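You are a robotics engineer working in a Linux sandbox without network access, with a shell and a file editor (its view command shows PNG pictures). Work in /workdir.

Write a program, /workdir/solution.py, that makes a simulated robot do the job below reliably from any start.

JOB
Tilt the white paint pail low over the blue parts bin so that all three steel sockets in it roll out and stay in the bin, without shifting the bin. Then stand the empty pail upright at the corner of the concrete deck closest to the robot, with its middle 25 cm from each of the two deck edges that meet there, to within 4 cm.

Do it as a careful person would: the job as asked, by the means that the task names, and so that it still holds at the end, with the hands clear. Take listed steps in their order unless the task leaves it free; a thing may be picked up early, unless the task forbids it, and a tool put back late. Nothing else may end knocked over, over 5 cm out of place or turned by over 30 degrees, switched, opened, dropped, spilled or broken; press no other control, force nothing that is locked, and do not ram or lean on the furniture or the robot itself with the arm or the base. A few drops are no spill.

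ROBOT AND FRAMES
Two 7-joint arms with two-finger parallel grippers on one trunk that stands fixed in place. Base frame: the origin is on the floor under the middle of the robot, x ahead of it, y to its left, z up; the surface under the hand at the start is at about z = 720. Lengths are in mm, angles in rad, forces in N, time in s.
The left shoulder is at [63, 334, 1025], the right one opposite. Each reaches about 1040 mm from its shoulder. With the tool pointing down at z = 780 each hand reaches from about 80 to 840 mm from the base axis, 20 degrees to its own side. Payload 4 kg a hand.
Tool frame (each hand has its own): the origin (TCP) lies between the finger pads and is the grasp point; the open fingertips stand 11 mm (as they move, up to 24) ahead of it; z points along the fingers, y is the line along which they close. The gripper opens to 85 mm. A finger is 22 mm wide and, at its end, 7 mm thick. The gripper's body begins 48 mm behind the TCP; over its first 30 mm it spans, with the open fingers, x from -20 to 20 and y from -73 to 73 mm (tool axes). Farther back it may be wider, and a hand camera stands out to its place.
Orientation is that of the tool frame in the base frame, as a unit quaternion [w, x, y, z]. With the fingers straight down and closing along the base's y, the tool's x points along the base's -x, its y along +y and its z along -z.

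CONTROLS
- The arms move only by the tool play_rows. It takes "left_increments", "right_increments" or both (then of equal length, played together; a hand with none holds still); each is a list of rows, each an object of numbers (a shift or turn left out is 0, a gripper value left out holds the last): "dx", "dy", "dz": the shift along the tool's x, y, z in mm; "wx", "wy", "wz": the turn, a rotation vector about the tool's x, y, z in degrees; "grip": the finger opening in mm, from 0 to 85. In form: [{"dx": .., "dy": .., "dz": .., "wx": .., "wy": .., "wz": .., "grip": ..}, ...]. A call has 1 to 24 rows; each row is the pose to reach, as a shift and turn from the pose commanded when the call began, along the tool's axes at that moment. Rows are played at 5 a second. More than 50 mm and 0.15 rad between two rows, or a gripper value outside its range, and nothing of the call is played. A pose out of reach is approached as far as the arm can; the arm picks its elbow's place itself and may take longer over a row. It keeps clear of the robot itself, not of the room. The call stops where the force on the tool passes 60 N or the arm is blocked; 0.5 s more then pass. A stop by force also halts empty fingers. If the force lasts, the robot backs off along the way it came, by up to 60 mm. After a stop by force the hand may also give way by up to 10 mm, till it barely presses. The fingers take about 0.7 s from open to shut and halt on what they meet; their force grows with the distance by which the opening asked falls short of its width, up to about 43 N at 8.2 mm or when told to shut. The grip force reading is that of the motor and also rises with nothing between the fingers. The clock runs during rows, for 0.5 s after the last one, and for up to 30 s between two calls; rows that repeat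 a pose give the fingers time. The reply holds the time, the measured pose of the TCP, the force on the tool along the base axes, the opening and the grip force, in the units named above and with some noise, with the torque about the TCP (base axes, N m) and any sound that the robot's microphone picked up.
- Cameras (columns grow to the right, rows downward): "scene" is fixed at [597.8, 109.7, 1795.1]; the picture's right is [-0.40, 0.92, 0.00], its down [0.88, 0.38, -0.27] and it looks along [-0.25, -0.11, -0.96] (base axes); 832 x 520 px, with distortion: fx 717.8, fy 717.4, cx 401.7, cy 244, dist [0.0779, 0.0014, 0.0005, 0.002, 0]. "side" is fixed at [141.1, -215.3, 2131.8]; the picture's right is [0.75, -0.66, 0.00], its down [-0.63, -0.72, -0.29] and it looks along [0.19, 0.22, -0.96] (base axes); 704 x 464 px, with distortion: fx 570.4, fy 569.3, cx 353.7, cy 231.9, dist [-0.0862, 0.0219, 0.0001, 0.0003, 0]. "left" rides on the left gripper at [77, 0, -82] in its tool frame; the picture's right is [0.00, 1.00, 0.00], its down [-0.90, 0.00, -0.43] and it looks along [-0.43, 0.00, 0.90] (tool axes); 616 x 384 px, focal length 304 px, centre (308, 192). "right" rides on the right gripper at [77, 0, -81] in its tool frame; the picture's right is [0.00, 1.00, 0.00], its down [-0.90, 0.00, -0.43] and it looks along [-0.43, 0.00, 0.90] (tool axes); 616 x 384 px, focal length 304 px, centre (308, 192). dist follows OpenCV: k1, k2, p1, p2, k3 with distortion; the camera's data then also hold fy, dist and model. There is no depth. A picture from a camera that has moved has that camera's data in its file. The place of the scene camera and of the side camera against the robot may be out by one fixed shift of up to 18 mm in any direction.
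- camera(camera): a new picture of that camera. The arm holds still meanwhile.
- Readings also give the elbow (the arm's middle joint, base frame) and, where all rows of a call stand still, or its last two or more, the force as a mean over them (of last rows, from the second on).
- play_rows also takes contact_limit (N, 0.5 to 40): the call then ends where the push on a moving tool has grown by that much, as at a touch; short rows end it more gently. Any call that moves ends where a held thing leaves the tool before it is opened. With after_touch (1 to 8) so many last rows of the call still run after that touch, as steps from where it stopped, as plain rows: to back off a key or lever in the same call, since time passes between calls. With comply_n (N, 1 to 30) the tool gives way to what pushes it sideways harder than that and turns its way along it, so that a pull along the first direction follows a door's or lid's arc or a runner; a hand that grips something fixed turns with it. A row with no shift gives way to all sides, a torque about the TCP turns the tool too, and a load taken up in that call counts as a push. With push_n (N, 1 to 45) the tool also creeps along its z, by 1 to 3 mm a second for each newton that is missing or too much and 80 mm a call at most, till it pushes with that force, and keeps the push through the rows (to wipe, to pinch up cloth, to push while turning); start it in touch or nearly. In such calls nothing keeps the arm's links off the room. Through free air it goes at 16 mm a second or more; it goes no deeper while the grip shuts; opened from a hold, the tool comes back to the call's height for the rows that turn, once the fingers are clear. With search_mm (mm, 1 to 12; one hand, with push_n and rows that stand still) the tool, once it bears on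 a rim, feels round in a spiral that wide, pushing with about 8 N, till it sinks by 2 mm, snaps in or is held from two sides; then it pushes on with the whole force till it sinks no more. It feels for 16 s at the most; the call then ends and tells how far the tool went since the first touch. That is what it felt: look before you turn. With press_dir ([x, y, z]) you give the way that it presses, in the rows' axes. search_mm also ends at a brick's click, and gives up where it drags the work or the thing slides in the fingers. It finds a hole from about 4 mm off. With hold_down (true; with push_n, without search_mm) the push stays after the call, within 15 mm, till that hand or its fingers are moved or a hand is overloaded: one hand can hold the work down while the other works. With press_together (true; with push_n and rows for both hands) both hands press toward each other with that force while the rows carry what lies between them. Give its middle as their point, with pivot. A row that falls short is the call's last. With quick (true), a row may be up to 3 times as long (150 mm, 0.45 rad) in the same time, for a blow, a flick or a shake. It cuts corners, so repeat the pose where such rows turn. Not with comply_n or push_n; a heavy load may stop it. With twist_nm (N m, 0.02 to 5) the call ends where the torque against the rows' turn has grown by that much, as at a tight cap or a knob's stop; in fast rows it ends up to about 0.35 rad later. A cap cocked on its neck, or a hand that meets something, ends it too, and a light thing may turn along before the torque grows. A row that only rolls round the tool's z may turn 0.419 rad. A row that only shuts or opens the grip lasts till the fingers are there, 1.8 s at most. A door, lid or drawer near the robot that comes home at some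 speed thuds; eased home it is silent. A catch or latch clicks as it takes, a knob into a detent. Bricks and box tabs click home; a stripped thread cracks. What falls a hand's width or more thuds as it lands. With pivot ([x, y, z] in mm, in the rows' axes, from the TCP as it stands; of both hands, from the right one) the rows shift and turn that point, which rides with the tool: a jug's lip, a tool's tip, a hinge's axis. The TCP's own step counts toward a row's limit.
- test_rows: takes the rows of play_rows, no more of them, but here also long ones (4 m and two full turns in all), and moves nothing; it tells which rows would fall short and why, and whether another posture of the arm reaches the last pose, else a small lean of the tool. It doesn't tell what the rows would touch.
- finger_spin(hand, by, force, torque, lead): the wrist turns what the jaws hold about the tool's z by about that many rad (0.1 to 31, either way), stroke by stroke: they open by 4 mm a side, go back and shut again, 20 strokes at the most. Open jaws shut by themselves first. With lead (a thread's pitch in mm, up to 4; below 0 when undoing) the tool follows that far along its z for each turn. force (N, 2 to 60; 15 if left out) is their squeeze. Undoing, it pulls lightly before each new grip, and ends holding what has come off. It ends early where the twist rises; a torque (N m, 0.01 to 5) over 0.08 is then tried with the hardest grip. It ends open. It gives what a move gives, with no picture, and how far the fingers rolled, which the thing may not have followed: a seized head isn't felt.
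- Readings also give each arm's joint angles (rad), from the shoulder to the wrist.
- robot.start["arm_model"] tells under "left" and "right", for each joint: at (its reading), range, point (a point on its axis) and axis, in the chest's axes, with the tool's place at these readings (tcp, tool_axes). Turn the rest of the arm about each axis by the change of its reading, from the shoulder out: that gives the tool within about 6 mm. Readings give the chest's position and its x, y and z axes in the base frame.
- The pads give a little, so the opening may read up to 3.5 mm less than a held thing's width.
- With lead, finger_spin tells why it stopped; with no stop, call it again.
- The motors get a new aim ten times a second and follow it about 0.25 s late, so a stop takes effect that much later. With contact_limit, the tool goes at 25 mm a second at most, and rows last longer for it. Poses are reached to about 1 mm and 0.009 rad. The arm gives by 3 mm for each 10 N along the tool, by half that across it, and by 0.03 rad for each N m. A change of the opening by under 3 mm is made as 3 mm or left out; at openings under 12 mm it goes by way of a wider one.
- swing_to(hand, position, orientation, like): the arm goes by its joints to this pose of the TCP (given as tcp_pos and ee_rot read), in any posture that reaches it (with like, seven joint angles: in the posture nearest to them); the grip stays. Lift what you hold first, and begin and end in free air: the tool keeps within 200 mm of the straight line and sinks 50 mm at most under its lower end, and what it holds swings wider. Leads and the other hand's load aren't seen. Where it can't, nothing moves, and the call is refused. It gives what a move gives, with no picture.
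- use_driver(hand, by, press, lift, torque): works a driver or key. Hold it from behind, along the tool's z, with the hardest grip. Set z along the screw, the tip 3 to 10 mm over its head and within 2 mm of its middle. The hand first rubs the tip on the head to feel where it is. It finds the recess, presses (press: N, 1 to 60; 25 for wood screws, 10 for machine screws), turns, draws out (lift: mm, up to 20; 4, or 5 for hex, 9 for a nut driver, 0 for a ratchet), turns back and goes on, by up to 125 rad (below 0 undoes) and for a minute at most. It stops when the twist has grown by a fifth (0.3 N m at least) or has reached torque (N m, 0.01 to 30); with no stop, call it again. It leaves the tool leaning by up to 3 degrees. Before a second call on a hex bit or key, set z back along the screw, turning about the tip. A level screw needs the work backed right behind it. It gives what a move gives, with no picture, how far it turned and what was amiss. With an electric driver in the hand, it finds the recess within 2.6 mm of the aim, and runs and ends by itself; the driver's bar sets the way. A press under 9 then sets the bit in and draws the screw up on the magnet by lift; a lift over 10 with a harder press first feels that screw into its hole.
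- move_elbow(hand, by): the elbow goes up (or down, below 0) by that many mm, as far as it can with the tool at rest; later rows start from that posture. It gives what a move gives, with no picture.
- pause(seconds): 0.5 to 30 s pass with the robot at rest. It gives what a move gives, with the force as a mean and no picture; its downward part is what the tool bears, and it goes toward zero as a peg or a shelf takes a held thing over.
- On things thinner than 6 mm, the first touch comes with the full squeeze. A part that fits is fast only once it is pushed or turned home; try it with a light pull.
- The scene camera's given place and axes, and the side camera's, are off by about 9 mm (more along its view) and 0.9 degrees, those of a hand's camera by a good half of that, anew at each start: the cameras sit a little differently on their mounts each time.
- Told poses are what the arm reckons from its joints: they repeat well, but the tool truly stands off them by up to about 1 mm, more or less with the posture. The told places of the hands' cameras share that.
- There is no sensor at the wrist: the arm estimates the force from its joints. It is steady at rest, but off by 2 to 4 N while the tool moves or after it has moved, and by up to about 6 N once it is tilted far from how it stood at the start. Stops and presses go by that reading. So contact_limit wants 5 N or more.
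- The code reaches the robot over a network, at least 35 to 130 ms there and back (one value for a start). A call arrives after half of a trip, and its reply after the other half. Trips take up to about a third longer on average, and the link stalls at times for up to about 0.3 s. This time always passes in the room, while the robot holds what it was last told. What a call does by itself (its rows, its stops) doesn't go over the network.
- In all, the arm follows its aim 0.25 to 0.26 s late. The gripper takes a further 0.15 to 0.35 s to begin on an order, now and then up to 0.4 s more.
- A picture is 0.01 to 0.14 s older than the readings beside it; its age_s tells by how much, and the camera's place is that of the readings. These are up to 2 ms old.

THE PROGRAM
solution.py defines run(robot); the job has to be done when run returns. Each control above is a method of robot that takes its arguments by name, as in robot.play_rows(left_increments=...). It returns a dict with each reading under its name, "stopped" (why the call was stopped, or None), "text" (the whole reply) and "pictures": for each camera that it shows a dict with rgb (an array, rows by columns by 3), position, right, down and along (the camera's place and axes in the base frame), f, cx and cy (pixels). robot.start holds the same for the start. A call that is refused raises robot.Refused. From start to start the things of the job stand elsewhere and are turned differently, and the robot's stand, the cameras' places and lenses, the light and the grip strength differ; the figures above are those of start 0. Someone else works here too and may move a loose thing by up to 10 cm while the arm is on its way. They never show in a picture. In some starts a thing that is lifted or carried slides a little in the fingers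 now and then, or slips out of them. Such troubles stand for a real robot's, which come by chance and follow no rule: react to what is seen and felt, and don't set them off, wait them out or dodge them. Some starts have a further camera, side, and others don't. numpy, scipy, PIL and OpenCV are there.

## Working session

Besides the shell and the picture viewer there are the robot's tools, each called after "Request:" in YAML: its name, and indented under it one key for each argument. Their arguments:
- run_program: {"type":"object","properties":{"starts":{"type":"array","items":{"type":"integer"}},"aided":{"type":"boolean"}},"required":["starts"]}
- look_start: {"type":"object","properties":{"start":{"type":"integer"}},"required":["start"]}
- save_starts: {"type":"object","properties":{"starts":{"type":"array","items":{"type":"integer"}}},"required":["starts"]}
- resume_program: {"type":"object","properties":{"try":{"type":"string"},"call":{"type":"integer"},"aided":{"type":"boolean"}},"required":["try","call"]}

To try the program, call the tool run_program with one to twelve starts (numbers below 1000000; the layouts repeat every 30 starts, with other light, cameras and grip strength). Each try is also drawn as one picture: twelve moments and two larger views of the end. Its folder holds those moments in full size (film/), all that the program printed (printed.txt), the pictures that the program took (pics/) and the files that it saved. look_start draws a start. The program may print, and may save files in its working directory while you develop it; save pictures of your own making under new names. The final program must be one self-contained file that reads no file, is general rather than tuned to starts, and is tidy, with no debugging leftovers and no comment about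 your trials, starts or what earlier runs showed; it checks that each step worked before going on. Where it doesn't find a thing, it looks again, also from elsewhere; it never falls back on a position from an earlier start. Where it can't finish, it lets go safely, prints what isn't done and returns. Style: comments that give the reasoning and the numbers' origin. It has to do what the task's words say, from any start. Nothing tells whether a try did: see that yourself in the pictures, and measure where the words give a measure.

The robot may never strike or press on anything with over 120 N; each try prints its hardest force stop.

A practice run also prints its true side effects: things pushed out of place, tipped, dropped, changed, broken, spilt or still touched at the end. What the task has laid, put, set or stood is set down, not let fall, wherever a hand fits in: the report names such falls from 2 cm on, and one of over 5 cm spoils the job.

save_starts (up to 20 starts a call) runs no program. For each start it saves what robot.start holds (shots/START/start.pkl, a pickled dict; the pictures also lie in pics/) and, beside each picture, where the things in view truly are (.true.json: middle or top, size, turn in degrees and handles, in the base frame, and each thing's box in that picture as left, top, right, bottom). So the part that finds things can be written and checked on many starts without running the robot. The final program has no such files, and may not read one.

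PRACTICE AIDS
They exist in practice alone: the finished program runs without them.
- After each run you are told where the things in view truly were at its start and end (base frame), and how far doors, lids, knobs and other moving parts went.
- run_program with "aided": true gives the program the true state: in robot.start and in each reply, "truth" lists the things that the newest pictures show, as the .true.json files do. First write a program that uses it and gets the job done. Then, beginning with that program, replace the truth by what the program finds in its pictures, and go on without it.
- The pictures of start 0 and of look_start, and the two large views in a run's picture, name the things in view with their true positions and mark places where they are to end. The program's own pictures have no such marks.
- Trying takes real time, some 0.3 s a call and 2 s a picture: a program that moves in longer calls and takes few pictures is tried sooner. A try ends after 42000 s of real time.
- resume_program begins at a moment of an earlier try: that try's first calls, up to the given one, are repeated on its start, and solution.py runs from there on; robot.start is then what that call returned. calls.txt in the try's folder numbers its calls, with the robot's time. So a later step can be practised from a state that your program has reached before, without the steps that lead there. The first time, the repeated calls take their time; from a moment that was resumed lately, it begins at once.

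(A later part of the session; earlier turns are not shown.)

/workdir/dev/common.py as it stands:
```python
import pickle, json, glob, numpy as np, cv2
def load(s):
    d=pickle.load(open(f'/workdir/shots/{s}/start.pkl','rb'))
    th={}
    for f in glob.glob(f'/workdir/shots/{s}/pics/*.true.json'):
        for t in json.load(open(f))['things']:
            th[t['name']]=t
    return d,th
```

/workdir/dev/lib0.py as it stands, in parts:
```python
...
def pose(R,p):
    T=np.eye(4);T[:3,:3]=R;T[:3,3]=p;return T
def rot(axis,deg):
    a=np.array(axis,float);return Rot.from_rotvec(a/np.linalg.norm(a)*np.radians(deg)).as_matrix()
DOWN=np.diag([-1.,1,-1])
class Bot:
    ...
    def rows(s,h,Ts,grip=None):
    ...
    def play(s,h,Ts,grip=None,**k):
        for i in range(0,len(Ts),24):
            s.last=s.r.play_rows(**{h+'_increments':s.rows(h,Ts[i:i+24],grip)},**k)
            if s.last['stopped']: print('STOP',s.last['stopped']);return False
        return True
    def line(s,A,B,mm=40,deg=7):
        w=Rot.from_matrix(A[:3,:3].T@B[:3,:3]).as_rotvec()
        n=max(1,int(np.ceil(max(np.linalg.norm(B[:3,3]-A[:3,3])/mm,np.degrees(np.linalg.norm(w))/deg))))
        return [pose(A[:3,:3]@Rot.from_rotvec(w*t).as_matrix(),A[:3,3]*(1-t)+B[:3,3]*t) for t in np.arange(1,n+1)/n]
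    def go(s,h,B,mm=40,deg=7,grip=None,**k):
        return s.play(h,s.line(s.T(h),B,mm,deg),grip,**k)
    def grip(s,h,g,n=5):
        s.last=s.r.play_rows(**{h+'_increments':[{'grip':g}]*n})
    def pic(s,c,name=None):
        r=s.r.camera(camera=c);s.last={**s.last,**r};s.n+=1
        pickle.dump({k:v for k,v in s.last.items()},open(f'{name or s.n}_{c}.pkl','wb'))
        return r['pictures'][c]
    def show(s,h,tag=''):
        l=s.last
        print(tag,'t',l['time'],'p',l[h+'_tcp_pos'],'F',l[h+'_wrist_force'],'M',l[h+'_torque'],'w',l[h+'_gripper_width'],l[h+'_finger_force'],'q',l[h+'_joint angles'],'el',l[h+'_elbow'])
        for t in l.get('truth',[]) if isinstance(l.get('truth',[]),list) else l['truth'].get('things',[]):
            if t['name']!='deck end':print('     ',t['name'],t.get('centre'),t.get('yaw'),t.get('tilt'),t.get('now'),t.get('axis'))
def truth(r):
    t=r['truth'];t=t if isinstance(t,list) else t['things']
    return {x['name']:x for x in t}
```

View /workdir/dev/m.png

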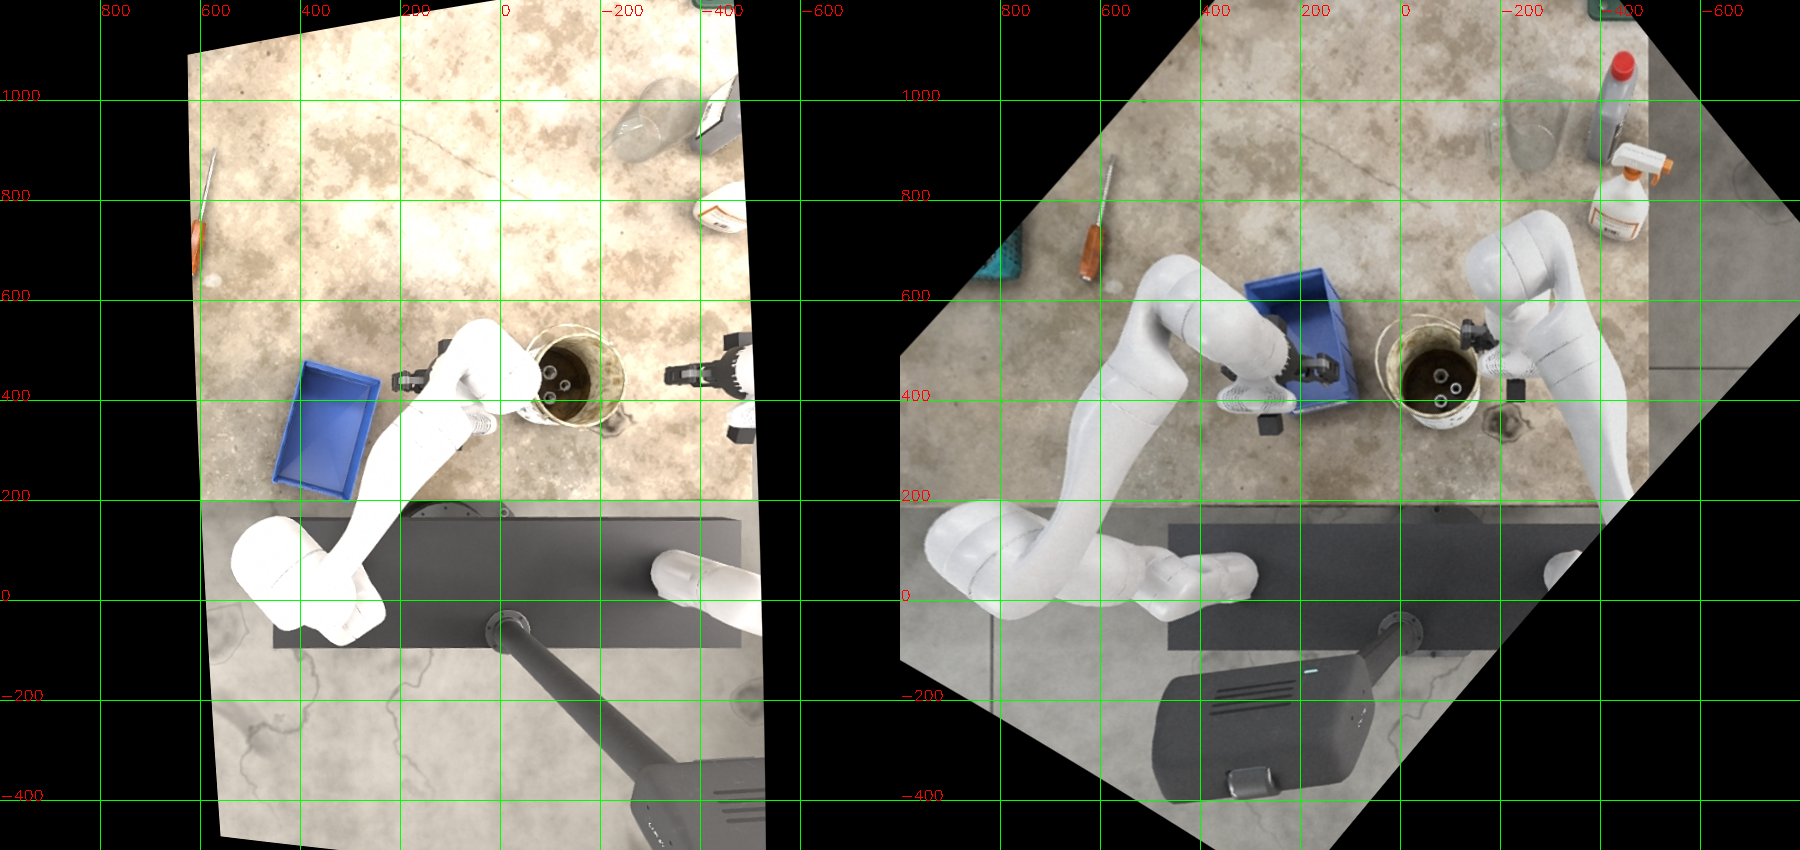

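View /workdir/dev/m2.png

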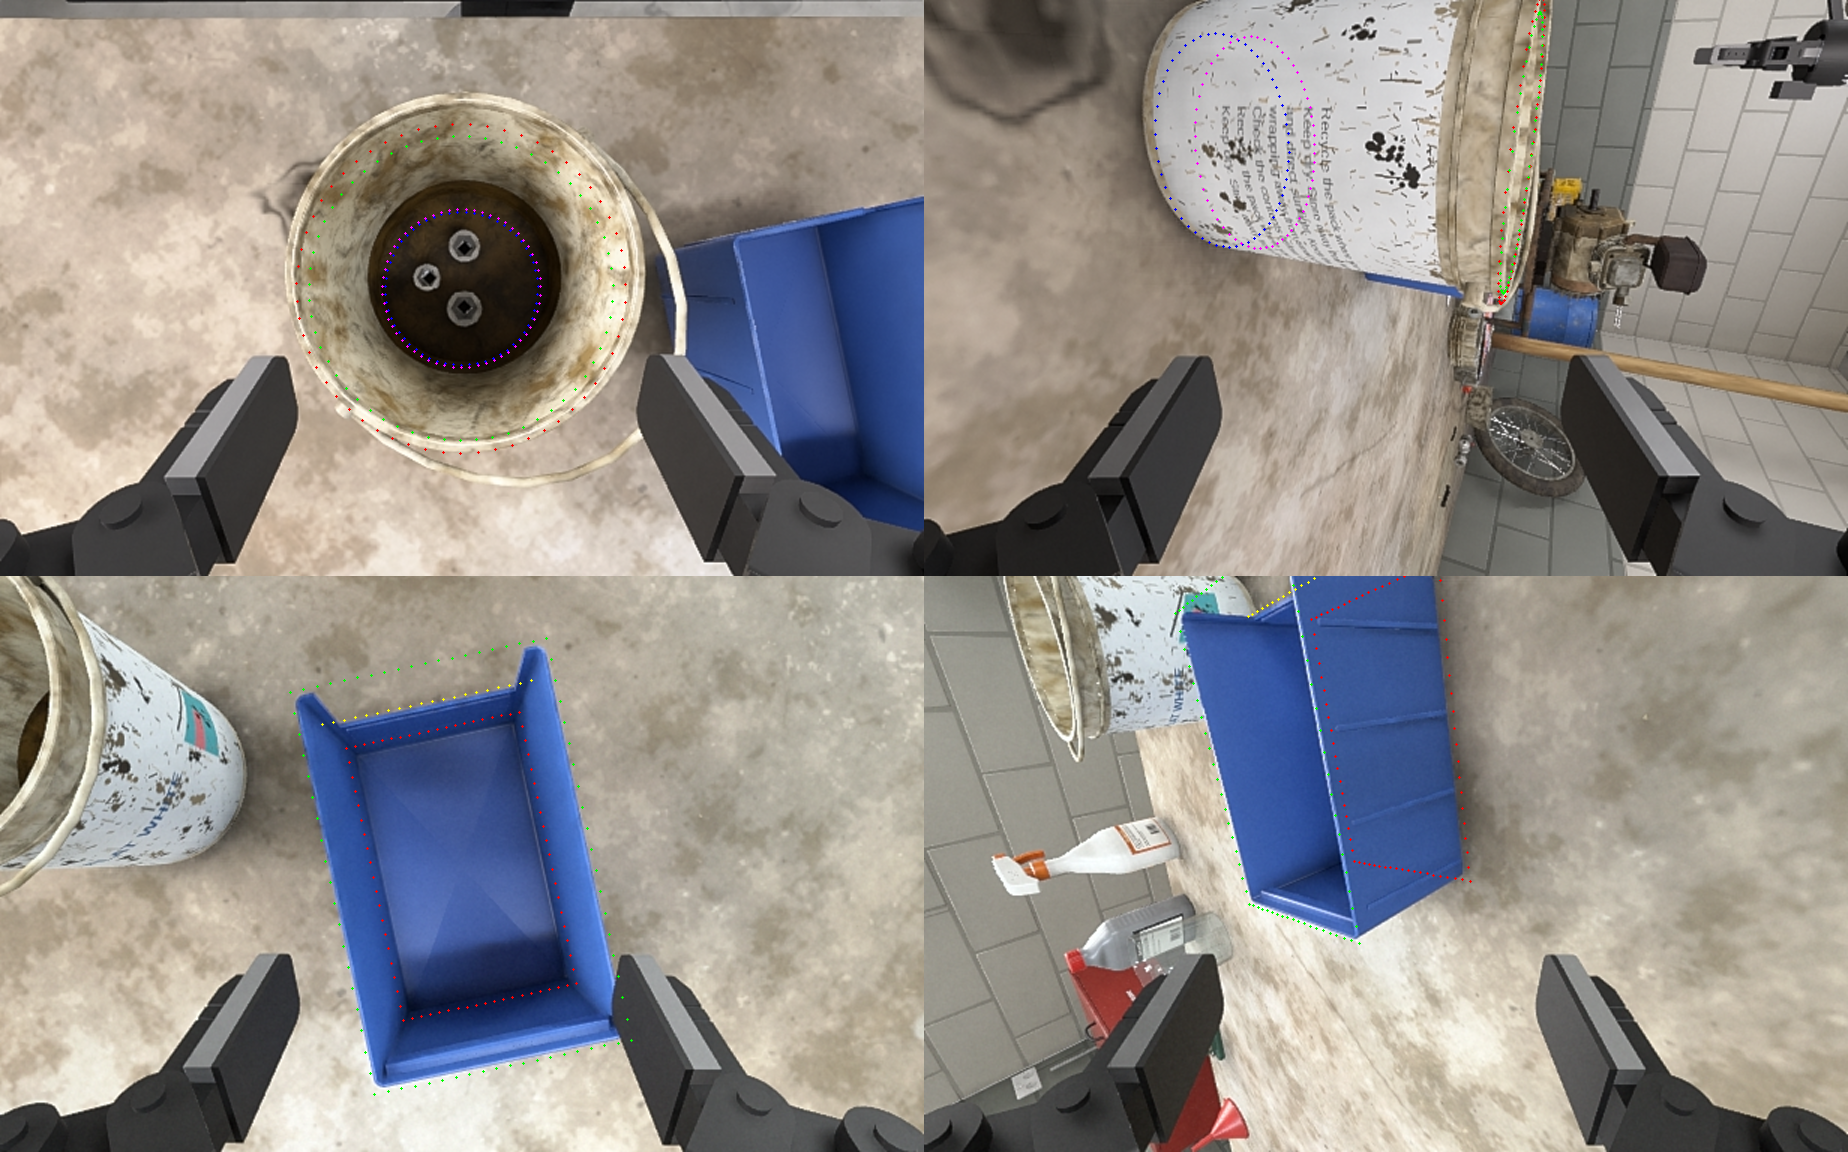

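```bash
cd /workdir/dev; cat > plan0.py <<'E'
import itertools
import numpy as np
from scipy.spatial.transform import Rotation as Rot
DECK=720.;PAIL_H=190.;PAIL_R=76.;BIN=(117.5,75.,125.)
def turn(axis,a):
    """Rotation matrices about one fixed axis, for any array of angles."""
    k=np.cross(np.eye(3),np.asarray(axis,float)/np.linalg.norm(axis))
    a=np.asarray(a,float)[...,None,None]
    return np.eye(3)+np.sin(a)*k+(1-np.cos(a))*(k@k)
def frame(R=np.eye(3),p=(0,0,0)):
    R=np.asarray(R);p=np.asarray(p,float)
    T=np.zeros(np.broadcast_shapes(R.shape[:-2],p.shape[:-1])+(4,4));T[...,:3,:3]=R;T[...,:3,3]=p;T[...,3,3]=1;return T
def app(T,X): return X@np.swapaxes(T[...,:3,:3],-1,-2)+T[...,None,:3,3]
X,Y,Z=np.eye(3)
wrap=lambda a:(a+np.pi)%(2*np.pi)-np.pi
class Arm:
    def __init__(s,start,h):
        m=start['arm_model'][h];c=np.array(start['chest position'])
        s.at=np.array(m['at']);s.lim=np.array(m['range']);s.pt=np.array(m['point'])+c
        s.ax=np.array(m['axis']);s.ax/=np.linalg.norm(s.ax,axis=1)[:,None]
        s.tool=frame(Rot.from_matrix(np.array(m['tool_axes']).T).as_matrix(),np.array(m['tcp'])+c)
    def fk(s,q):
        T=np.tile(np.eye(4),(len(q),1,1));P=[];A=[]
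        for j in range(7):
            P.append(T[:,:3,:3]@s.pt[j]+T[:,:3,3]);A.append(T[:,:3,:3]@s.ax[j])
            R=turn(s.ax[j],q[:,j]-s.at[j]);T=T@frame(R,s.pt[j]-R@s.pt[j])
        return T@s.tool,np.stack(P,1),np.stack(A,1)
    def ik(s,q,G,n=3,soft=0.03):
        mid=s.lim.mean(1);half=(s.lim[:,1]-s.lim[:,0])/2
        for i in range(n+1):
            T,P,A=s.fk(q)
            e=np.c_[(G[:,:3,3]-T[:,:3,3])/300,Rot.from_matrix(G[:,:3,:3]@T[:,:3,:3].transpose(0,2,1)).as_rotvec()]
            if i==n:return q,np.linalg.norm(e,axis=1)*300,P
            J=np.concatenate([np.cross(A,T[:,None,:3,3]-P)/300,A],2).transpose(0,2,1)
            Ji=J.transpose(0,2,1)@np.linalg.inv(J@J.transpose(0,2,1)+1e-3*np.eye(6))
            u=(q-mid)/half
            pull=-soft*(u*[0,0,2,0,0,0,0]+4*u**7)
            dq=(Ji@e[...,None])[...,0]+pull-(Ji@J@pull[...,None])[...,0]
            dq/=np.maximum(1,np.abs(dq).max(1,keepdims=True)/0.4)
            q=np.clip(q+dq,s.lim[:,0],s.lim[:,1])
def grasp(side,lean,depth):
    R=turn(Z,np.where(side>0,0,np.pi))@np.array([[0,1.,0],[1,0,0],[0,0,-1]])@turn(Y,lean)
    return frame(R,[PAIL_R,0,-depth])
def ring(r,z,n=24):
    a=np.arange(n)*2*np.pi/n;return np.c_[r*np.cos(a),r*np.sin(a),np.full(n,z)]
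PAILPTS=np.vstack([ring(82,0),ring(80,-45,16),ring(77,-90,16),ring(75,-140,16),ring(73,-190,16)])
HAND=np.array([[0,0,0,20],[0,0,-60,45],[0,0,-120,45],[0,0,-180,48],[0,0,-240,48],[0,0,-310,55],[77,0,-95,35],[55,0,-175,48]],float)
def pailpose(lipdir,theta,lipaz,lip):
    R=turn(Z,lipdir)@turn(Y,theta)@turn(Z,-lipaz)
    l=np.stack([np.cos(lipaz),np.sin(lipaz),0*lipaz],-1)*PAIL_R
    return frame(R,lip-(R@l[...,None])[...,0])
def bindist(Pts,binT):
    L=app(np.linalg.inv(binT),Pts)
    d=np.abs(L-[0,0,BIN[2]/2])-[BIN[0],BIN[1],BIN[2]/2]
    return np.linalg.norm(np.maximum(d,0),axis=-1)+np.minimum(d.max(-1),0)
def robotdist(Pts):
    d=np.minimum(np.hypot(Pts[...,0]+60,Pts[...,1])-30,np.hypot(Pts[...,0]-60,np.abs(Pts[...,1])-330)-60+np.maximum(Pts[...,2]-1090,0))
    return np.minimum(d,Pts[...,2]-np.where(Pts[...,0]<190,740,DECK))
def plan(arms,pail,bail,binT,goal,lean=40,depth=14,tilt=128,lipz=DECK+150,verbose=False):
    res=[]
    back=np.arctan2(binT[1,0],binT[0,0])
    for h,arm in arms.items():
        C=np.array(list(itertools.product([1,-1],range(-60,61,20),[90,115,140,165],[0,20,-20,180,160,-160,90,-90],[0,1])),float)
        side=C[:,0];az=bail+np.pi+np.radians(C[:,1]);lipaz=side*np.radians(C[:,2]);d=back+np.radians(C[:,3]);N=len(C)
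        G=grasp(side,np.radians(lean),depth)
        lip0=np.array([*pail,DECK+PAIL_H])+PAIL_R*np.c_[np.cos(az+lipaz),np.sin(az+lipaz),np.zeros(N)]
        d0=az+lipaz;dd=wrap(d-d0)
        setback=np.where(np.abs(np.abs(C[:,3])-90)<1,25,50)
        lip1=binT[:3,3]-setback[:,None]*np.c_[np.cos(d),np.sin(d),np.zeros(N)];lip1[:,2]=lipz
        W=[];tag=[]
        for dz in (70,0,80,160): W.append(pailpose(d0,0,lipaz,lip0+dz*Z));tag.append('lift')
        for t in np.linspace(0,1,17)[1:]:
            th=np.radians(80)*t;l=lip0*(1-t)+lip1*t;l[:,2]=lipz+PAIL_H*np.cos(th)+10*(1-t)
            W.append(pailpose(d0+dd*t,th,lipaz,l));tag.append('carry')
        for th in np.radians(np.linspace(90,tilt,6)): W.append(pailpose(d0+dd,th,lipaz,lip1));tag.append('pour')
        T0=W[0]@G
        sh=arm.pt[1];wr=app(T0,np.array([[0,0,-310.]]))[:,0]-sh
        q=np.tile([0,.4,0,1.6,0,1.1,0],(N,1))
        # seed: arm in the plane of the wrist, then the roll joint wrapped
        q[:,0]=0;_,P,_=arm.fk(q[:1]);a0=np.arctan2(*(P[0,5]-sh)[1::-1]);q[:,0]=wrap(np.arctan2(wr[:,1],wr[:,0])-a0)*arm.ax[0,2]
        lim=arm.lim.copy();arm.lim[[4,6]]=[-20,20]
        q,err,P=arm.ik(q,T0,25);arm.lim=lim
        q+=C[:,4:5]*np.array([0,0,0,0,np.pi,0,np.pi]);q[:,5]*=1-2*C[:,4];q=wrap(q)
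        q,err,P=arm.ik(q,T0,5);q0=q.copy()
        worst=err.copy();margin=np.full(N,9.);clear=np.full(N,999.);jump=np.zeros(N);Q=[];rclear=np.full(N,999.)
        for Pp,tg in zip(W,tag):
            T=Pp@G;qn,err,P=arm.ik(q,T)
            if tg!='lift':jump=np.maximum(jump,np.abs(qn-q).max(1))
            q=qn;Q.append(q);worst=np.maximum(worst,err)
            m=np.minimum(q-arm.lim[:,0],arm.lim[:,1]-q);m[:,3]-=np.where(q[:,3]<1,.35,0)
            margin=np.minimum(margin,m.min(1))
            H=app(T,HAND[:,:3])
            clear=np.minimum(clear,(bindist(H,binT)-HAND[:,3]).min(1))
            rclear=np.minimum(rclear,(robotdist(H)-HAND[:,3]).min(1))
            if tg!='lift':rclear=np.minimum(rclear,robotdist(app(Pp,PAILPTS)).min(1))
        ok=(worst<3)&(margin>.1)&(clear>15)&(rclear>30)&(jump<.5)
        pen={0:0,20:.15,180:.4,160:.55,90:.9}
        for i in np.where(ok)[0]:
            sc=min(margin[i],.45)*2+min(clear[i],45)/60-pen[abs(C[i,3])]-abs(C[i,1])/400-abs(dd[i])*.08-jump[i]*.5
            res.append(dict(sc=sc,h=h,C=C[i],margin=margin[i],clear=clear[i],rclear=rclear[i],jump=jump[i],dd=np.degrees(dd[i]),q0=q0[i],Q=np.array([x[i] for x in Q]),W=np.array([w[i] for w in W]),G=G[i],lipaz=lipaz[i],tag=tag))
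    return sorted(res,key=lambda r:-r['sc'])
def binframe(t):
    return frame(turn(Z,np.radians(t['yaw']+90)),[*t['centre'][:2],DECK])
E
cat > t_plan.py <<'E'
from common import *
from plan0 import *
import time,sys
lean=float(sys.argv[1]);tilt=float(sys.argv[2])
for s in range(30):
    d,t=load(s);arms={h:Arm(d,h) for h in ('right','left')}
    p=np.array(t['paint pail']['centre'][:2]);t0=time.time()
    r=plan(arms,p,np.radians(48.8),binframe(t['parts bin']),None,lean=lean,tilt=tilt)
    o=f"{s} {t['parts bin']['centre'][:2]} {t['parts bin']['yaw']+90:.0f} n={len(r)} "
    for h in arms:
        x=[a for a in r if a['h']==h]
        if x: a=x[0];o+=f"| {h[0]} {len(x)} sc{a['sc']:.2f} {a['C'].astype(int).tolist()} m{a['margin']:.2f} c{a['clear']:.0f} dd{a['dd']:.0f} j{a['jump']:.2f} "
    print(o,f'{time.time()-t0:.1f}s')
E
python3 t_plan.py 40 128
```

```text
0 [506.0, 179.0] 12 n=49 | r 14 sc0.19 [1, 20, 165, 180, 0] m0.22 c37 dd138 j0.44 | l 35 sc0.71 [1, 0, 165, 180, 1] m0.44 c37 dd158 j0.33  1.1s
1 [311.0, 159.0] 108 n=10 | r 1 sc-0.08 [-1, -60, 140, 180, 0] m0.15 c30 dd-101 j0.38 | l 9 sc0.07 [1, 40, 165, -90, 0] m0.29 c74 dd-56 j0.37  1.1s
2 [688.0, 204.0] 34 n=38 | r 8 sc0.49 [-1, -20, 165, -160, 0] m0.46 c41 dd-170 j0.50 | l 30 sc0.73 [1, 0, 165, 20, 0] m0.28 c27 dd20 j0.20  1.1s
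3 [456.0, 364.0] 47 n=40 | r 13 sc0.54 [1, 0, 165, 160, 0] m0.51 c41 dd173 j0.49 | l 27 sc0.68 [1, 20, 165, 180, 1] m0.46 c37 dd173 j0.28  1.1s
4 [434.0, 303.0] 235 n=51 | r 19 sc0.76 [-1, -20, 140, 20, 0] m0.47 c31 dd-174 j0.43 | l 32 sc1.01 [1, 20, 165, -20, 1] m0.47 c41 dd161 j0.30  1.1s
5 [462.0, 497.0] 206 n=38 | l 38 sc0.72 [1, 20, 165, 20, 1] m0.44 c27 dd172 j0.37  1.1s
6 [358.0, 358.0] 145 n=8 | r 3 sc-0.29 [-1, -20, 165, 160, 1] m0.11 c27 dd-99 j0.45 | l 5 sc0.08 [1, 40, 165, 90, 1] m0.34 c74 dd161 j0.25  1.1s
7 [341.0, 361.0] -15 n=19 | r 2 sc-0.03 [-1, -20, 140, -90, 0] m0.31 c60 dd-174 j0.43 | l 17 sc0.13 [1, 60, 140, 90, 0] m0.28 c60 dd6 j0.24  1.1s
8 [554.0, 388.0] 84 n=56 | r 1 sc0.10 [-1, -60, 165, 180, 0] m0.21 c37 dd-100 j0.47 | l 55 sc0.83 [1, -20, 165, 0, 0] m0.23 c37 dd70 j0.18  1.1s
9 [464.0, 426.0] 44 n=26 | r 5 sc0.42 [-1, 0, 165, -90, 0] m0.44 c74 dd-110 j0.32 | l 21 sc0.86 [1, 60, 165, 0, 0] m0.31 c37 dd-50 j0.32  1.1s
10 [658.0, 171.0] 239 n=72 | r 16 sc0.95 [-1, -20, 165, 20, 0] m0.57 c41 dd-145 j0.45 | l 56 sc0.81 [1, 20, 165, 180, 0] m0.38 c37 dd5 j0.20  1.1s
11 [404.0, 450.0] 216 n=26 | l 26 sc0.73 [1, 40, 165, 20, 1] m0.48 c27 dd162 j0.30  1.1s
12 [416.0, 437.0] 268 n=34 | r 2 sc0.78 [-1, -40, 165, 0, 0] m0.34 c37 dd-116 j0.48 | l 32 sc0.79 [1, 40, 165, -20, 1] m0.37 c41 dd174 j0.25  1.1s
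13 [495.0, 369.0] 52 n=35 | r 10 sc0.53 [-1, -20, 165, -160, 0] m0.47 c41 dd-152 j0.48 | l 25 sc0.61 [1, 0, 165, 160, 1] m0.46 c41 dd178 j0.35  1.1s
14 [379.0, 326.0] 165 n=37 | r 10 sc0.76 [1, 0, 165, 20, 0] m0.48 c27 dd151 j0.47 | l 27 sc0.02 [1, 0, 115, 90, 0] m0.32 c35 dd-89 j0.35  1.1s
15 [399.0, 383.0] 219 n=24 | r 7 sc0.13 [-1, -20, 140, 90, 0] m0.34 c60 dd-120 j0.36 | l 17 sc0.84 [1, 20, 165, 0, 1] m0.34 c37 dd165 j0.34  1.1s
16 [560.0, 335.0] -82 n=63 | l 63 sc0.72 [1, 40, 140, 180, 0] m0.45 c30 dd49 j0.21  1.1s
17 [566.0, 122.0] -47 n=104 | r 69 sc1.24 [-1, -20, 165, 0, 0] m0.56 c37 dd-91 j0.19 | l 35 sc0.29 [1, 0, 165, 90, 0] m0.27 c74 dd9 j0.17  1.1s
18 [375.0, 336.0] 98 n=36 | r 15 sc0.56 [-1, 0, 165, 180, 0] m0.38 c37 dd-146 j0.42 | l 21 sc0.43 [1, 0, 140, -20, 0] m0.15 c31 dd69 j0.26  1.1s
19 [427.0, 91.0] 182 n=79 | r 39 sc0.78 [1, 0, 165, -20, 0] m0.30 c41 dd128 j0.33 | l 40 sc1.15 [1, 0, 165, 0, 1] m0.46 c37 dd148 j0.31  1.0s
20 [391.0, 311.0] 4 n=40 | r 11 sc0.66 [1, 0, 165, 180, 0] m0.47 c37 dd150 j0.49 | l 29 sc0.69 [1, 40, 165, 20, 0] m0.35 c27 dd-50 j0.28  1.1s
21 [346.0, 229.0] 106 n=23 | r 5 sc0.32 [-1, -60, 165, 180, 0] m0.30 c37 dd-78 j0.46 | l 18 sc0.26 [1, 0, 115, -20, 0] m0.24 c16 dd102 j0.38  1.1s
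22 [536.0, 437.0] 3 n=34 | l 34 sc0.16 [1, 0, 165, -160, 1] m0.36 c27 dd169 j0.47  1.1s
23 [653.0, 152.0] 157 n=69 | r 29 sc1.14 [1, 0, 165, -20, 0] m0.43 c41 dd103 j0.23 | l 40 sc1.20 [1, 0, 165, 0, 0] m0.46 c37 dd123 j0.28  1.1s
24 [520.0, 175.0] 79 n=77 | r 20 sc0.24 [1, 0, 165, 90, 0] m0.40 c74 dd135 j0.44 | l 57 sc1.16 [1, 20, 140, 0, 0] m0.44 c30 dd50 j0.21  1.1s
25 [342.0, 218.0] 71 n=40 | r 7 sc0.13 [-1, -60, 165, 180, 0] m0.21 c37 dd-113 j0.37 | l 33 sc0.51 [1, -20, 140, -20, 0] m0.20 c31 dd62 j0.24  1.1s
26 [560.0, 477.0] 3 n=40 | l 40 sc0.21 [1, 0, 165, -160, 1] m0.39 c27 dd169 j0.49  1.1s
27 [517.0, 215.0] 95 n=69 | r 20 sc0.39 [-1, -20, 140, -160, 0] m0.57 c31 dd-134 j0.47 | l 49 sc0.94 [1, 0, 140, 0, 0] m0.35 c30 dd86 j0.28  1.1s
28 [365.0, 385.0] 227 n=17 | r 3 sc0.10 [-1, -40, 165, 90, 0] m0.33 c74 dd-67 j0.44 | l 14 sc0.88 [1, 20, 165, 0, 1] m0.36 c37 dd173 j0.31  1.1s
29 [705.0, 212.0] -44 n=38 | r 10 sc0.87 [-1, -20, 165, -20, 0] m0.48 c27 dd-108 j0.27 | l 28 sc0.74 [1, 20, 165, 160, 0] m0.51 c41 dd62 j0.30  1.1s
```

```bash
cd /workdir/dev; cat > e2.py <<'E'
def run(robot):
    b=Bot(robot);t=truth(robot.start)
    arms={h:Arm(robot.start,h) for h in ('right','left')}
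    p=np.array(t['paint pail']['centre'][:2]);binT=binframe(t['parts bin'])
    r=plan(arms,p,np.radians(48.8),binT,None)[0]
    h=r['h'];o='left' if h=='right' else 'right';sg=1 if o=='left' else -1
    print('plan',h,r['C'],r['sc'])
    b.go(o,pose(rot([0,0,1],sg*60)@DOWN,[300,sg*600,1150]))
    Ts=list(r['W']@r['G'])
    T=Ts[0].copy();T[2,3]+=50;q=Rot.from_matrix(T[:3,:3]).as_quat()
    b.last=robot.swing_to(hand=h,position=T[:3,3].tolist(),orientation=[q[3],q[0],q[1],q[2]],like=r['q0'].tolist())
    print(b.last['time'],np.round(r['q0'],2),b.last[h+'_joint angles'])
    b.go(h,Ts[0],grip=40);b.pic(h,'pre');b.show(h,'pre')
    print(robot.test_rows(**{h+'_increments':b.rows(h,Ts[1:4]+Ts[5:20:2]+Ts[20:])})['text'])
    b.go(h,Ts[1],mm=15);b.grip(h,0);b.pic(h,'closed');b.show(h,'closed')
    def st(tag,k):
        b.pic(h,tag);t1=truth(b.last);b.pic('scene',tag);t={**truth(b.last),**t1}
        l=b.last;P=t.get('paint pail',{})
        loc=np.round(app(np.linalg.inv(b.T(h)),np.array([P.get('centre',[0,0,0])]))[0])
        print(tag,l['time'],'w',l[h+'_gripper_width'],'tilt',P.get('tilt'),'inhand',loc,'bail',t.get('pail handle',{}).get('now'),'err',np.round(np.linalg.norm(b.T(h)[:3,3]-Ts[k][:3,3]),1),
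          'dq',np.round(np.array(l[h+'_joint angles'])-r['Q'][k],1),[np.round(app(np.linalg.inv(binT),np.array([v['centre']]))[0]).tolist() for n,v in sorted(t.items()) if 'socket' in n])
    st('c',1)
    b.go(h,Ts[2],mm=15);st('l',2)
    k0=2
    for k in (7,11,15,19,20,21,22,23,24,25):
        path=[];A=b.T(h)
        for j in range(k0+1,k+1):path+=b.line(A,Ts[j],25,5 if k<20 else 2);A=Ts[j]
        b.play(h,path);k0=k
        if 'sound' in b.last['text'] or 'heard' in b.last['text']:print([x for x in b.last['text'].split('\n') if 'sound' in x or 'heard' in x])
        st(f'k{k}',k)
    path=[];A=b.T(h)
    for j in range(24,1,-1):path+=b.line(A,Ts[j],30,6);A=Ts[j]
    b.play(h,path);st('back',2)
    T=Ts[1].copy();T[2,3]+=12;b.go(h,T,mm=20);T[2,3]-=22;b.go(h,T,mm=3,contact_limit=6)
    b.grip(h,40);b.go(h,Ts[0]);st('end',0)
E
cat lib0.py plan0.py e2.py > ../solution.py
```

```text
(no output)
```

Request:
run_program:
  starts: [17,24]
  aided: true

```text
start 17: the program ran to its end; ended at 52 s after 53 calls; force stops 0; side effects: none; picture: runs/005_start17/film.png
truly, at the start (base frame, mm): paint pail middle [480.0, -130.0, 815.0], turned -90.0 degrees; parts bin middle [566.0, 122.0, 782.0], turned -137.0 degrees; 14 mm socket middle [480.0, -160.0, 740.0], turned -90.0 degrees; 17 mm socket middle [455.0, -130.0, 740.0], turned -90.0 degrees; 19 mm socket middle [505.0, -130.0, 740.0], turned -90.0 degrees; deck end top [460.0, -280.0, 720.0], turned -90.0 degrees; pail handle middle [524.0, -80.0, 907.0], turned to -0.0 degrees (shut 0.0, open 160.0)
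truly, at the end (base frame, mm): paint pail middle [458.0, -101.0, 815.0], turned -83.0 degrees; parts bin middle [577.0, 112.0, 783.0], turned -137.0 degrees; 14 mm socket middle [604.0, 10.0, 734.0], turned 177.0 degrees; 17 mm socket middle [677.0, 86.0, 736.0], turned 37.0 degrees; 19 mm socket middle [624.0, 50.0, 738.0], turned -95.0 degrees; deck end top [460.0, -280.0, 720.0], turned -90.0 degrees; pail handle middle [496.0, -47.0, 907.0], turned to -0.0 degrees (shut 0.0, open 160.0)
truly, parts that move: pail handle turns from 0 (shut) to 160 (open) degrees: -0 at the start, -0 to -0 on the way, -0 at the end
 -256.0, 20.0], [109.0, -254.0, 20.0], [143.0, -217.0, 20.0]]
l 15.2 w 6.8 tilt 6 inhand [-58.  68.  66.] bail -0.0 err 0.6 dq [-0.   0.  -0.1 -0.   0.  -0.  -0. ] [[144.0, -272.0, 95.0], [106.0, -268.0, 96.0], [141.0, -233.0, 91.0]]
k7 18.5 w 6.5 tilt 24 inhand [-56.  69.  66.] bail -0.0 err 0.7 dq [-0.1  0.  -0.1  0.   0.  -0.  -0. ] [[77.0, -225.0, 181.0], [36.0, -196.0, 179.0], [59.0, -208.0, 179.0]]
k11 20.8 w 4.3 tilt 39 inhand [-48.  76.  70.] bail -0.0 err 1.0 dq [-0.1  0.  -0.1 -0.   0.1 -0.  -0. ] [[-39.0, -187.0, 180.0], [-68.0, -146.0, 178.0], [-51.0, -166.0, 177.0]]
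k15 23.3 w 4.3 tilt 57 inhand [-47.  78.  70.] bail -0.0 err 0.7 dq [-0.1  0.  -0.1 -0.   0.1 -0.  -0.1] [[-142.0, -123.0, 177.0], [-155.0, -75.0, 172.0], [-147.0, -101.0, 172.0]]
k19 25.6 w 4.3 tilt 77 inhand [-45.  78.  70.] bail -0.0 err 0.4 dq [-0.1  0.  -0.2 -0.   0.1 -0.1 -0. ] [[-221.0, -21.0, 170.0], [-215.0, 29.0, 163.0], [-217.0, 2.0, 164.0]]
k20 27.6 w 4.9 tilt 87 inhand [-45.  80.  70.] bail -0.0 err 0.9 dq [-0.1  0.1 -0.2 -0.   0.1 -0.1 -0. ] [[-222.0, -19.0, 167.0], [-218.0, 30.0, 160.0], [-219.0, 4.0, 161.0]]
k21 29.2 w 4.9 tilt 94 inhand [-44.  80.  69.] bail -0.0 err 0.9 dq [-0.1  0.1 -0.2 -0.   0.1 -0.1 -0. ] [[-217.0, -22.0, 186.0], [-214.0, 27.0, 179.0], [-217.0, 1.0, 180.0]]
k22 30.9 w 4.9 tilt 101 inhand [-44.  79.  70.] bail 0.0 err 0.7 dq [-0.1  0.1 -0.2  0.   0.1 -0.2  0. ] [[-210.0, -19.0, 207.0], [-208.0, 31.0, 200.0], [-209.0, 5.0, 201.0]]
['heard: thud, thud']
k23 32.5 w 4.1 tilt 110 inhand [-42.  78.  72.] bail 0.0 err 1.4 dq [-0.1  0.1 -0.2 -0.   0.2 -0.2 -0. ] [[101.0, -42.0, 23.0], [98.0, 33.0, 17.0], [94.0, -4.0, 22.0]]
k24 34.0 w 4.1 tilt 117 inhand [-43.  77.  73.] bail 0.0 err 0.9 dq [-0.1  0.1 -0.2 -0.   0.2 -0.2 -0. ] [[108.0, -49.0, 14.0], [102.0, 57.0, 16.0], [92.0, -7.0, 18.0]]
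k25 35.7 w 4.1 tilt 125 inhand [-42.  78.  73.] bail 0.0 err 0.7 dq [-0.1  0.1 -0.2 -0.   0.2 -0.2 -0. ] [[108.0, -49.0, 14.0], [102.0, 57.0, 16.0], [92.0, -7.0, 18.0]]
back 46.4 w 2.7 tilt 12 inhand [-39.  75.  79.] bail -0.0 err 2.2 dq [-0.   0.  -0.1 -0.   0.  -0.  -0. ] [[108.0, -49.0, 14.0], [102.0, 57.0, 16.0], [92.0, -7.0, 18.0]]
STOP stopped in row 2 (right hand): the force on the tool changed by as much as was asked; the commanded pose now lies on the row's line, as far along as the tool got
end 52.1 w 40.0 tilt 0 inhand [-69.  71. 140.] bail -0.0 err 0.8 dq [-0.   0.  -0.1  0.   0.  -0.  -0. ] [[108.0, -49.0, 14.0], [102.0, 57.0, 16.0], [92.0, -7.0, 18.0]]

start 24: the program ran to its end; ended at 56 s after 53 calls; force stops 0; side effects: none; picture: runs/005_start24/film.png
truly, at the start (base frame, mm): paint pail middle [430.0, -80.0, 815.0], turned -90.0 degrees; parts bin middle [520.0, 175.0, 782.0], turned -11.0 degrees; 14 mm socket middle [430.0, -110.0, 740.0], turned -90.0 degrees; 17 mm socket middle [405.0, -80.0, 740.0], turned -90.0 degrees; 19 mm socket middle [455.0, -80.0, 740.0], turned -90.0 degrees; deck end top [410.0, -230.0, 720.0], turned -90.0 degrees; pail handle middle [474.0, -30.0, 907.0], turned to -0.0 degrees (shut 0.0, open 160.0)
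truly, at the end (base frame, mm): paint pail middle [450.0, -89.0, 815.0], turned -96.0 degrees; parts bin middle [521.0, 178.0, 782.0], turned -11.0 degrees; 14 mm socket middle [538.0, 258.0, 734.0], turned 71.0 degrees; 17 mm socket middle [507.0, 243.0, 736.0], turned -32.0 degrees; 19 mm socket middle [487.0, 272.0, 738.0], turned 7.0 degrees; deck end top [410.0, -230.0, 720.0], turned -90.0 degrees; pail handle middle [498.0, -43.0, 907.0], turned to -0.0 degrees (shut 0.0, open 160.0)
truly, parts that move: pail handle turns from 0 (shut) to 160 (open) degrees: -0 at the start, -0 to -0 on the way, -0 at the end
 0.   0.   0.  -0.1 -0.   0. ] [[-297.0, 34.0, 20.0], [-272.0, 65.0, 20.0], [-263.0, 16.0, 20.0]]
l 22.9 w 7.6 tilt 2 inhand [-55. -72.  63.] bail -0.0 err 0.5 dq [ 0.   0.   0.1  0.  -0.1 -0.   0.1] [[-302.0, 36.0, 98.0], [-278.0, 67.0, 97.0], [-267.0, 18.0, 97.0]]
k7 26.1 w 7.6 tilt 20 inhand [-54. -74.  63.] bail -0.0 err 1.4 dq [ 0.1  0.   0.1 -0.  -0.1  0.   0. ] [[-265.0, 8.0, 185.0], [-230.0, 49.0, 183.0], [-246.0, 24.0, 183.0]]
k11 28.8 w 7.6 tilt 40 inhand [-53. -74.  64.] bail -0.0 err 1.2 dq [ 0.1  0.   0.1  0.  -0.1  0.   0. ] [[-267.0, 13.0, 185.0], [-242.0, 61.0, 181.0], [-253.0, 33.0, 181.0]]
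k15 31.0 w 7.6 tilt 59 inhand [-52. -76.  63.] bail -0.0 err 1.6 dq [ 0.1  0.   0.2  0.  -0.1  0.   0. ] [[-255.0, -4.0, 182.0], [-242.0, 48.0, 177.0], [-247.0, 18.0, 176.0]]
k19 33.3 w 9.2 tilt 72 inhand [-36. -85.  62.] bail -0.0 err 1.2 dq [ 0.1  0.   0.2 -0.  -0.   0.1  0. ] [[-199.0, -42.0, 158.0], [-196.0, 8.0, 149.0], [-197.0, -18.0, 151.0]]
k20 35.0 w 9.2 tilt 81 inhand [-36. -86.  62.] bail -0.0 err 0.8 dq [ 0.1 -0.   0.2  0.  -0.   0.1  0. ] [[-200.0, -41.0, 151.0], [-199.0, 8.0, 142.0], [-199.0, -17.0, 144.0]]
k21 36.4 w 9.6 tilt 89 inhand [-34. -86.  61.] bail -0.0 err 0.8 dq [ 0.1  0.   0.2  0.  -0.   0.1  0. ] [[-199.0, -43.0, 169.0], [-199.0, 7.0, 160.0], [-199.0, -19.0, 162.0]]
k22 37.9 w 9.6 tilt 96 inhand [-35. -86.  61.] bail -0.0 err 0.8 dq [ 0.1 -0.   0.2  0.  -0.   0.1 -0. ] [[-195.0, -41.0, 190.0], [-196.0, 9.0, 181.0], [-195.0, -18.0, 183.0]]
k23 39.4 w 9.6 tilt 104 inhand [-34. -86.  61.] bail 0.0 err 1.3 dq [ 0.1  0.   0.2  0.  -0.   0.1 -0. ] [[-188.0, -41.0, 206.0], [-190.0, 8.0, 197.0], [-189.0, -17.0, 199.0]]
['heard: thud']
k24 40.8 w 9.6 tilt 112 inhand [-34. -86.  61.] bail 0.0 err 1.7 dq [ 0.1 -0.   0.2  0.  -0.1  0.1 -0. ] [[97.0, 0.0, 16.0], [65.0, 0.0, 27.0], [87.0, 32.0, 24.0]]
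k25 42.3 w 9.6 tilt 118 inhand [-34. -85.  61.] bail 0.0 err 1.3 dq [ 0.1 -0.   0.2  0.  -0.1  0.1  0. ] [[85.0, -2.0, 14.0], [64.0, 26.0, 16.0], [89.0, 51.0, 18.0]]
back 49.9 w 6.8 tilt 8 inhand [-43. -74.  69.] bail -0.0 err 1.8 dq [ 0.  0.  0.  0. -0. -0.  0.] [[85.0, -2.0, 14.0], [64.0, 26.0, 16.0], [89.0, 51.0, 18.0]]
STOP stopped in row 4 (left hand): the force on the tool changed by as much as was asked; the commanded pose now lies on the row's line, as far along as the tool got
end 55.7 w 40.4 tilt 0 inhand [-81. -75. 131.] bail -0.0 err 0.9 dq [-0.  0. -0. -0.  0.  0. -0.] [[85.0, -2.0, 14.0], [64.0, 26.0, 16.0], [89.0, 51.0, 18.0]]
```

```bash
cd /workdir/dev; python3 - <<'E'
s=open('plan0.py').read()
s=s.replace("[90,115,140,165],[0,20,-20,180,160,-160,90,-90],[0,1]","PHIS,range(-180,180,20),[0,1]")
s=s.replace("def plan(","PHIS=[135,160,180,200]\ndef plan(")
s=s.replace("setback=np.where(np.abs(np.abs(C[:,3])-90)<1,25,50)","setback=45+10*np.cos(np.radians(C[:,3]))")
s=s.replace("-pen[abs(C[i,3])]","-.4*abs(C[i,3])/180")
s=s.replace("range(-60,61,20)","range(-60,61,30)")
open('plan0.py','w').write(s)
E
cat > t_plan.py <<'E'
from common import *
from plan0 import *
import time,sys
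lean=float(sys.argv[1]);tilt=float(sys.argv[2]);out=[]
for s in range(30):
    d,t=load(s);arms={h:Arm(d,h) for h in ('right','left')}
    p=np.array(t['paint pail']['centre'][:2]);t0=time.time()
    r=plan(arms,p,np.radians(48.8),binframe(t['parts bin']),None,lean=lean,tilt=tilt)
    o=f"{s} n={len(r)} "
    if r: a=r[0];o+=f"{a['h'][0]} {a['C'].astype(int).tolist()} m{a['margin']:.2f} c{a['clear']:.0f} dd{a['dd']:.0f} j{a['jump']:.2f} "
    print(o)
E
python3 t_plan.py 0 120 > a.txt & python3 t_plan.py 20 120 > b.txt; wait; paste a.txt b.txt | column -t -s $'\t'
```

```text
bash: column: command not found
```

```bash
cd /workdir/dev; paste a.txt b.txt | expand -t 62
```

```text
0 n=186 r [-1, -60, 200, -80, 0] m0.44 c65 dd-37 j0.20        0 n=274 r [-1, -30, 180, -60, 0] m0.47 c59 dd-67 j0.19 
1 n=131 r [1, 0, 200, 80, 0] m0.30 c65 dd119 j0.24            1 n=152 r [1, 0, 160, 60, 0] m0.37 c48 dd139 j0.23 
2 n=143 l [1, 0, 200, 80, 0] m0.43 c65 dd45 j0.24             2 n=188 l [1, 0, 160, 60, 0] m0.48 c48 dd65 j0.16 
3 n=76 l [1, 0, 200, 60, 0] m0.20 c60 dd38 j0.21              3 n=151 r [-1, -60, 180, -100, 0] m0.50 c64 dd-42 j0.22 
4 n=92 r [-1, -60, 200, 60, 0] m0.49 c42 dd-34 j0.26          4 n=178 r [-1, -30, 180, 80, 0] m0.44 c61 dd-64 j0.23 
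5 n=96 l [-1, 60, 160, 60, 0] m0.33 c60 dd137 j0.31           5 n=120 l [-1, -60, 135, 60, 0] m0.36 c40 dd-128 j0.29 
6 n=87 r [-1, -60, 200, 140, 0] m0.47 c44 dd-44 j0.40         6 n=120 r [-1, -60, 180, -180, 0] m0.50 c50 dd-24 j0.14 
7 n=95 r [-1, -60, 200, -40, 0] m0.51 c38 dd-24 j0.25         7 n=105 r [-1, -30, 200, -40, 0] m0.48 c39 dd-54 j0.23 
8 n=119 l [-1, 60, 160, 60, 1] m0.26 c60 dd15 j0.24           8 n=168 r [1, 30, 200, 100, 0] m0.46 c36 dd85 j0.27 
9 n=102 l [1, 0, 200, 80, 0] m0.20 c65 dd55 j0.22             9 n=132 r [-1, -30, 200, -100, 0] m0.39 c36 dd-55 j0.22 
10 n=167 l [1, 0, 200, -120, 0] m0.40 c65 dd50 j0.27          10 n=233 r [1, 0, 180, -80, 0] m0.42 c61 dd110 j0.26 
11 n=77 l [1, 0, 200, -80, 0] m0.21 c61 dd67 j0.28            11 n=128 r [-1, -60, 200, 80, 0] m0.45 c34 dd-33 j0.23 
12 n=70 r [-1, -60, 200, -40, 0] m0.48 c38 dd-101 j0.49       12 n=97 r [-1, 0, 180, -20, 0] m0.45 c33 dd-161 j0.46 
13 n=84 l [1, 0, 200, 60, 0] m0.21 c60 dd43 j0.20             13 n=156 r [-1, -30, 180, -120, 0] m0.44 c44 dd-87 j0.39 
14 n=108 r [1, 60, 200, 40, 0] m0.54 c38 dd76 j0.34           14 n=135 r [1, 0, 180, 20, 0] m0.49 c33 dd136 j0.27 
15 n=84 r [-1, -60, 200, 80, 0] m0.48 c61 dd-30 j0.27         15 n=120 r [-1, -30, 200, 100, 0] m0.48 c56 dd-40 j0.16 
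16 n=74 l [1, 0, 200, -60, 0] m0.35 c42 dd149 j0.29           16 n=192 r [1, 0, 200, -100, 0] m0.48 c56 dd109 j0.26 
17 n=111 r [1, 30, 200, -140, 0] m0.47 c44 dd74 j0.27         17 n=241 r [-1, -60, 180, 0, 0] m0.38 c40 dd-36 j0.15 
18 n=93 r [-1, -60, 200, -160, 0] m0.42 c45 dd-31 j0.27       18 n=135 r [1, 0, 180, 100, 0] m0.47 c64 dd149 j0.44 
19 n=168 r [-1, -60, 200, 100, 0] m0.38 c66 dd-47 j0.25       19 n=301 r [-1, -30, 180, 120, 0] m0.44 c65 dd-77 j0.21 
20 n=132 r [-1, -60, 200, -60, 0] m0.47 c60 dd-25 j0.22       20 n=161 r [-1, -30, 200, -40, 0] m0.46 c39 dd-35 j0.15 
21 n=95 r [1, 30, 200, 80, 0] m0.36 c65 dd87 j0.23            21 n=140 r [1, 0, 160, 80, 0] m0.45 c57 dd157 j0.30 
22 n=120 l [1, 0, 200, 120, 0] m0.20 c48 dd54 j0.19           22 n=133 r [-1, -30, 200, -80, 0] m0.43 c55 dd-76 j0.39 
23 n=180 l [1, 0, 180, -60, 0] m0.37 c55 dd48 j0.19           23 n=245 l [1, 0, 160, -60, 0] m0.51 c60 dd68 j0.21 
24 n=177 r [1, 30, 200, 100, 0] m0.44 c63 dd80 j0.27          24 n=279 r [1, 0, 180, 80, 0] m0.47 c71 dd110 j0.20 
25 n=107 r [1, 30, 200, 120, 0] m0.36 c48 dd92 j0.25          25 n=148 r [1, 0, 180, 100, 0] m0.39 c64 dd122 j0.19 
26 n=111 l [1, 0, 200, 120, 0] m0.20 c48 dd54 j0.17           26 n=126 l [1, 0, 135, 120, 0] m0.34 c46 dd119 j0.18 
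27 n=168 r [1, 60, 200, 80, 0] m0.50 c65 dd46 j0.25           27 n=257 r [1, 0, 200, 60, 0] m0.44 c57 dd86 j0.15 
28 n=61 r [-1, -60, 200, 80, 0] m0.39 c61 dd-22 j0.23         28 n=102 r [-1, -30, 180, 80, 0] m0.44 c61 dd-72 j0.28 
29 n=77 r [1, 60, 200, -80, 0] m0.53 c61 dd107 j0.41          29 n=153 l [1, 0, 160, 140, 0] m0.51 c44 dd67 j0.17 
```

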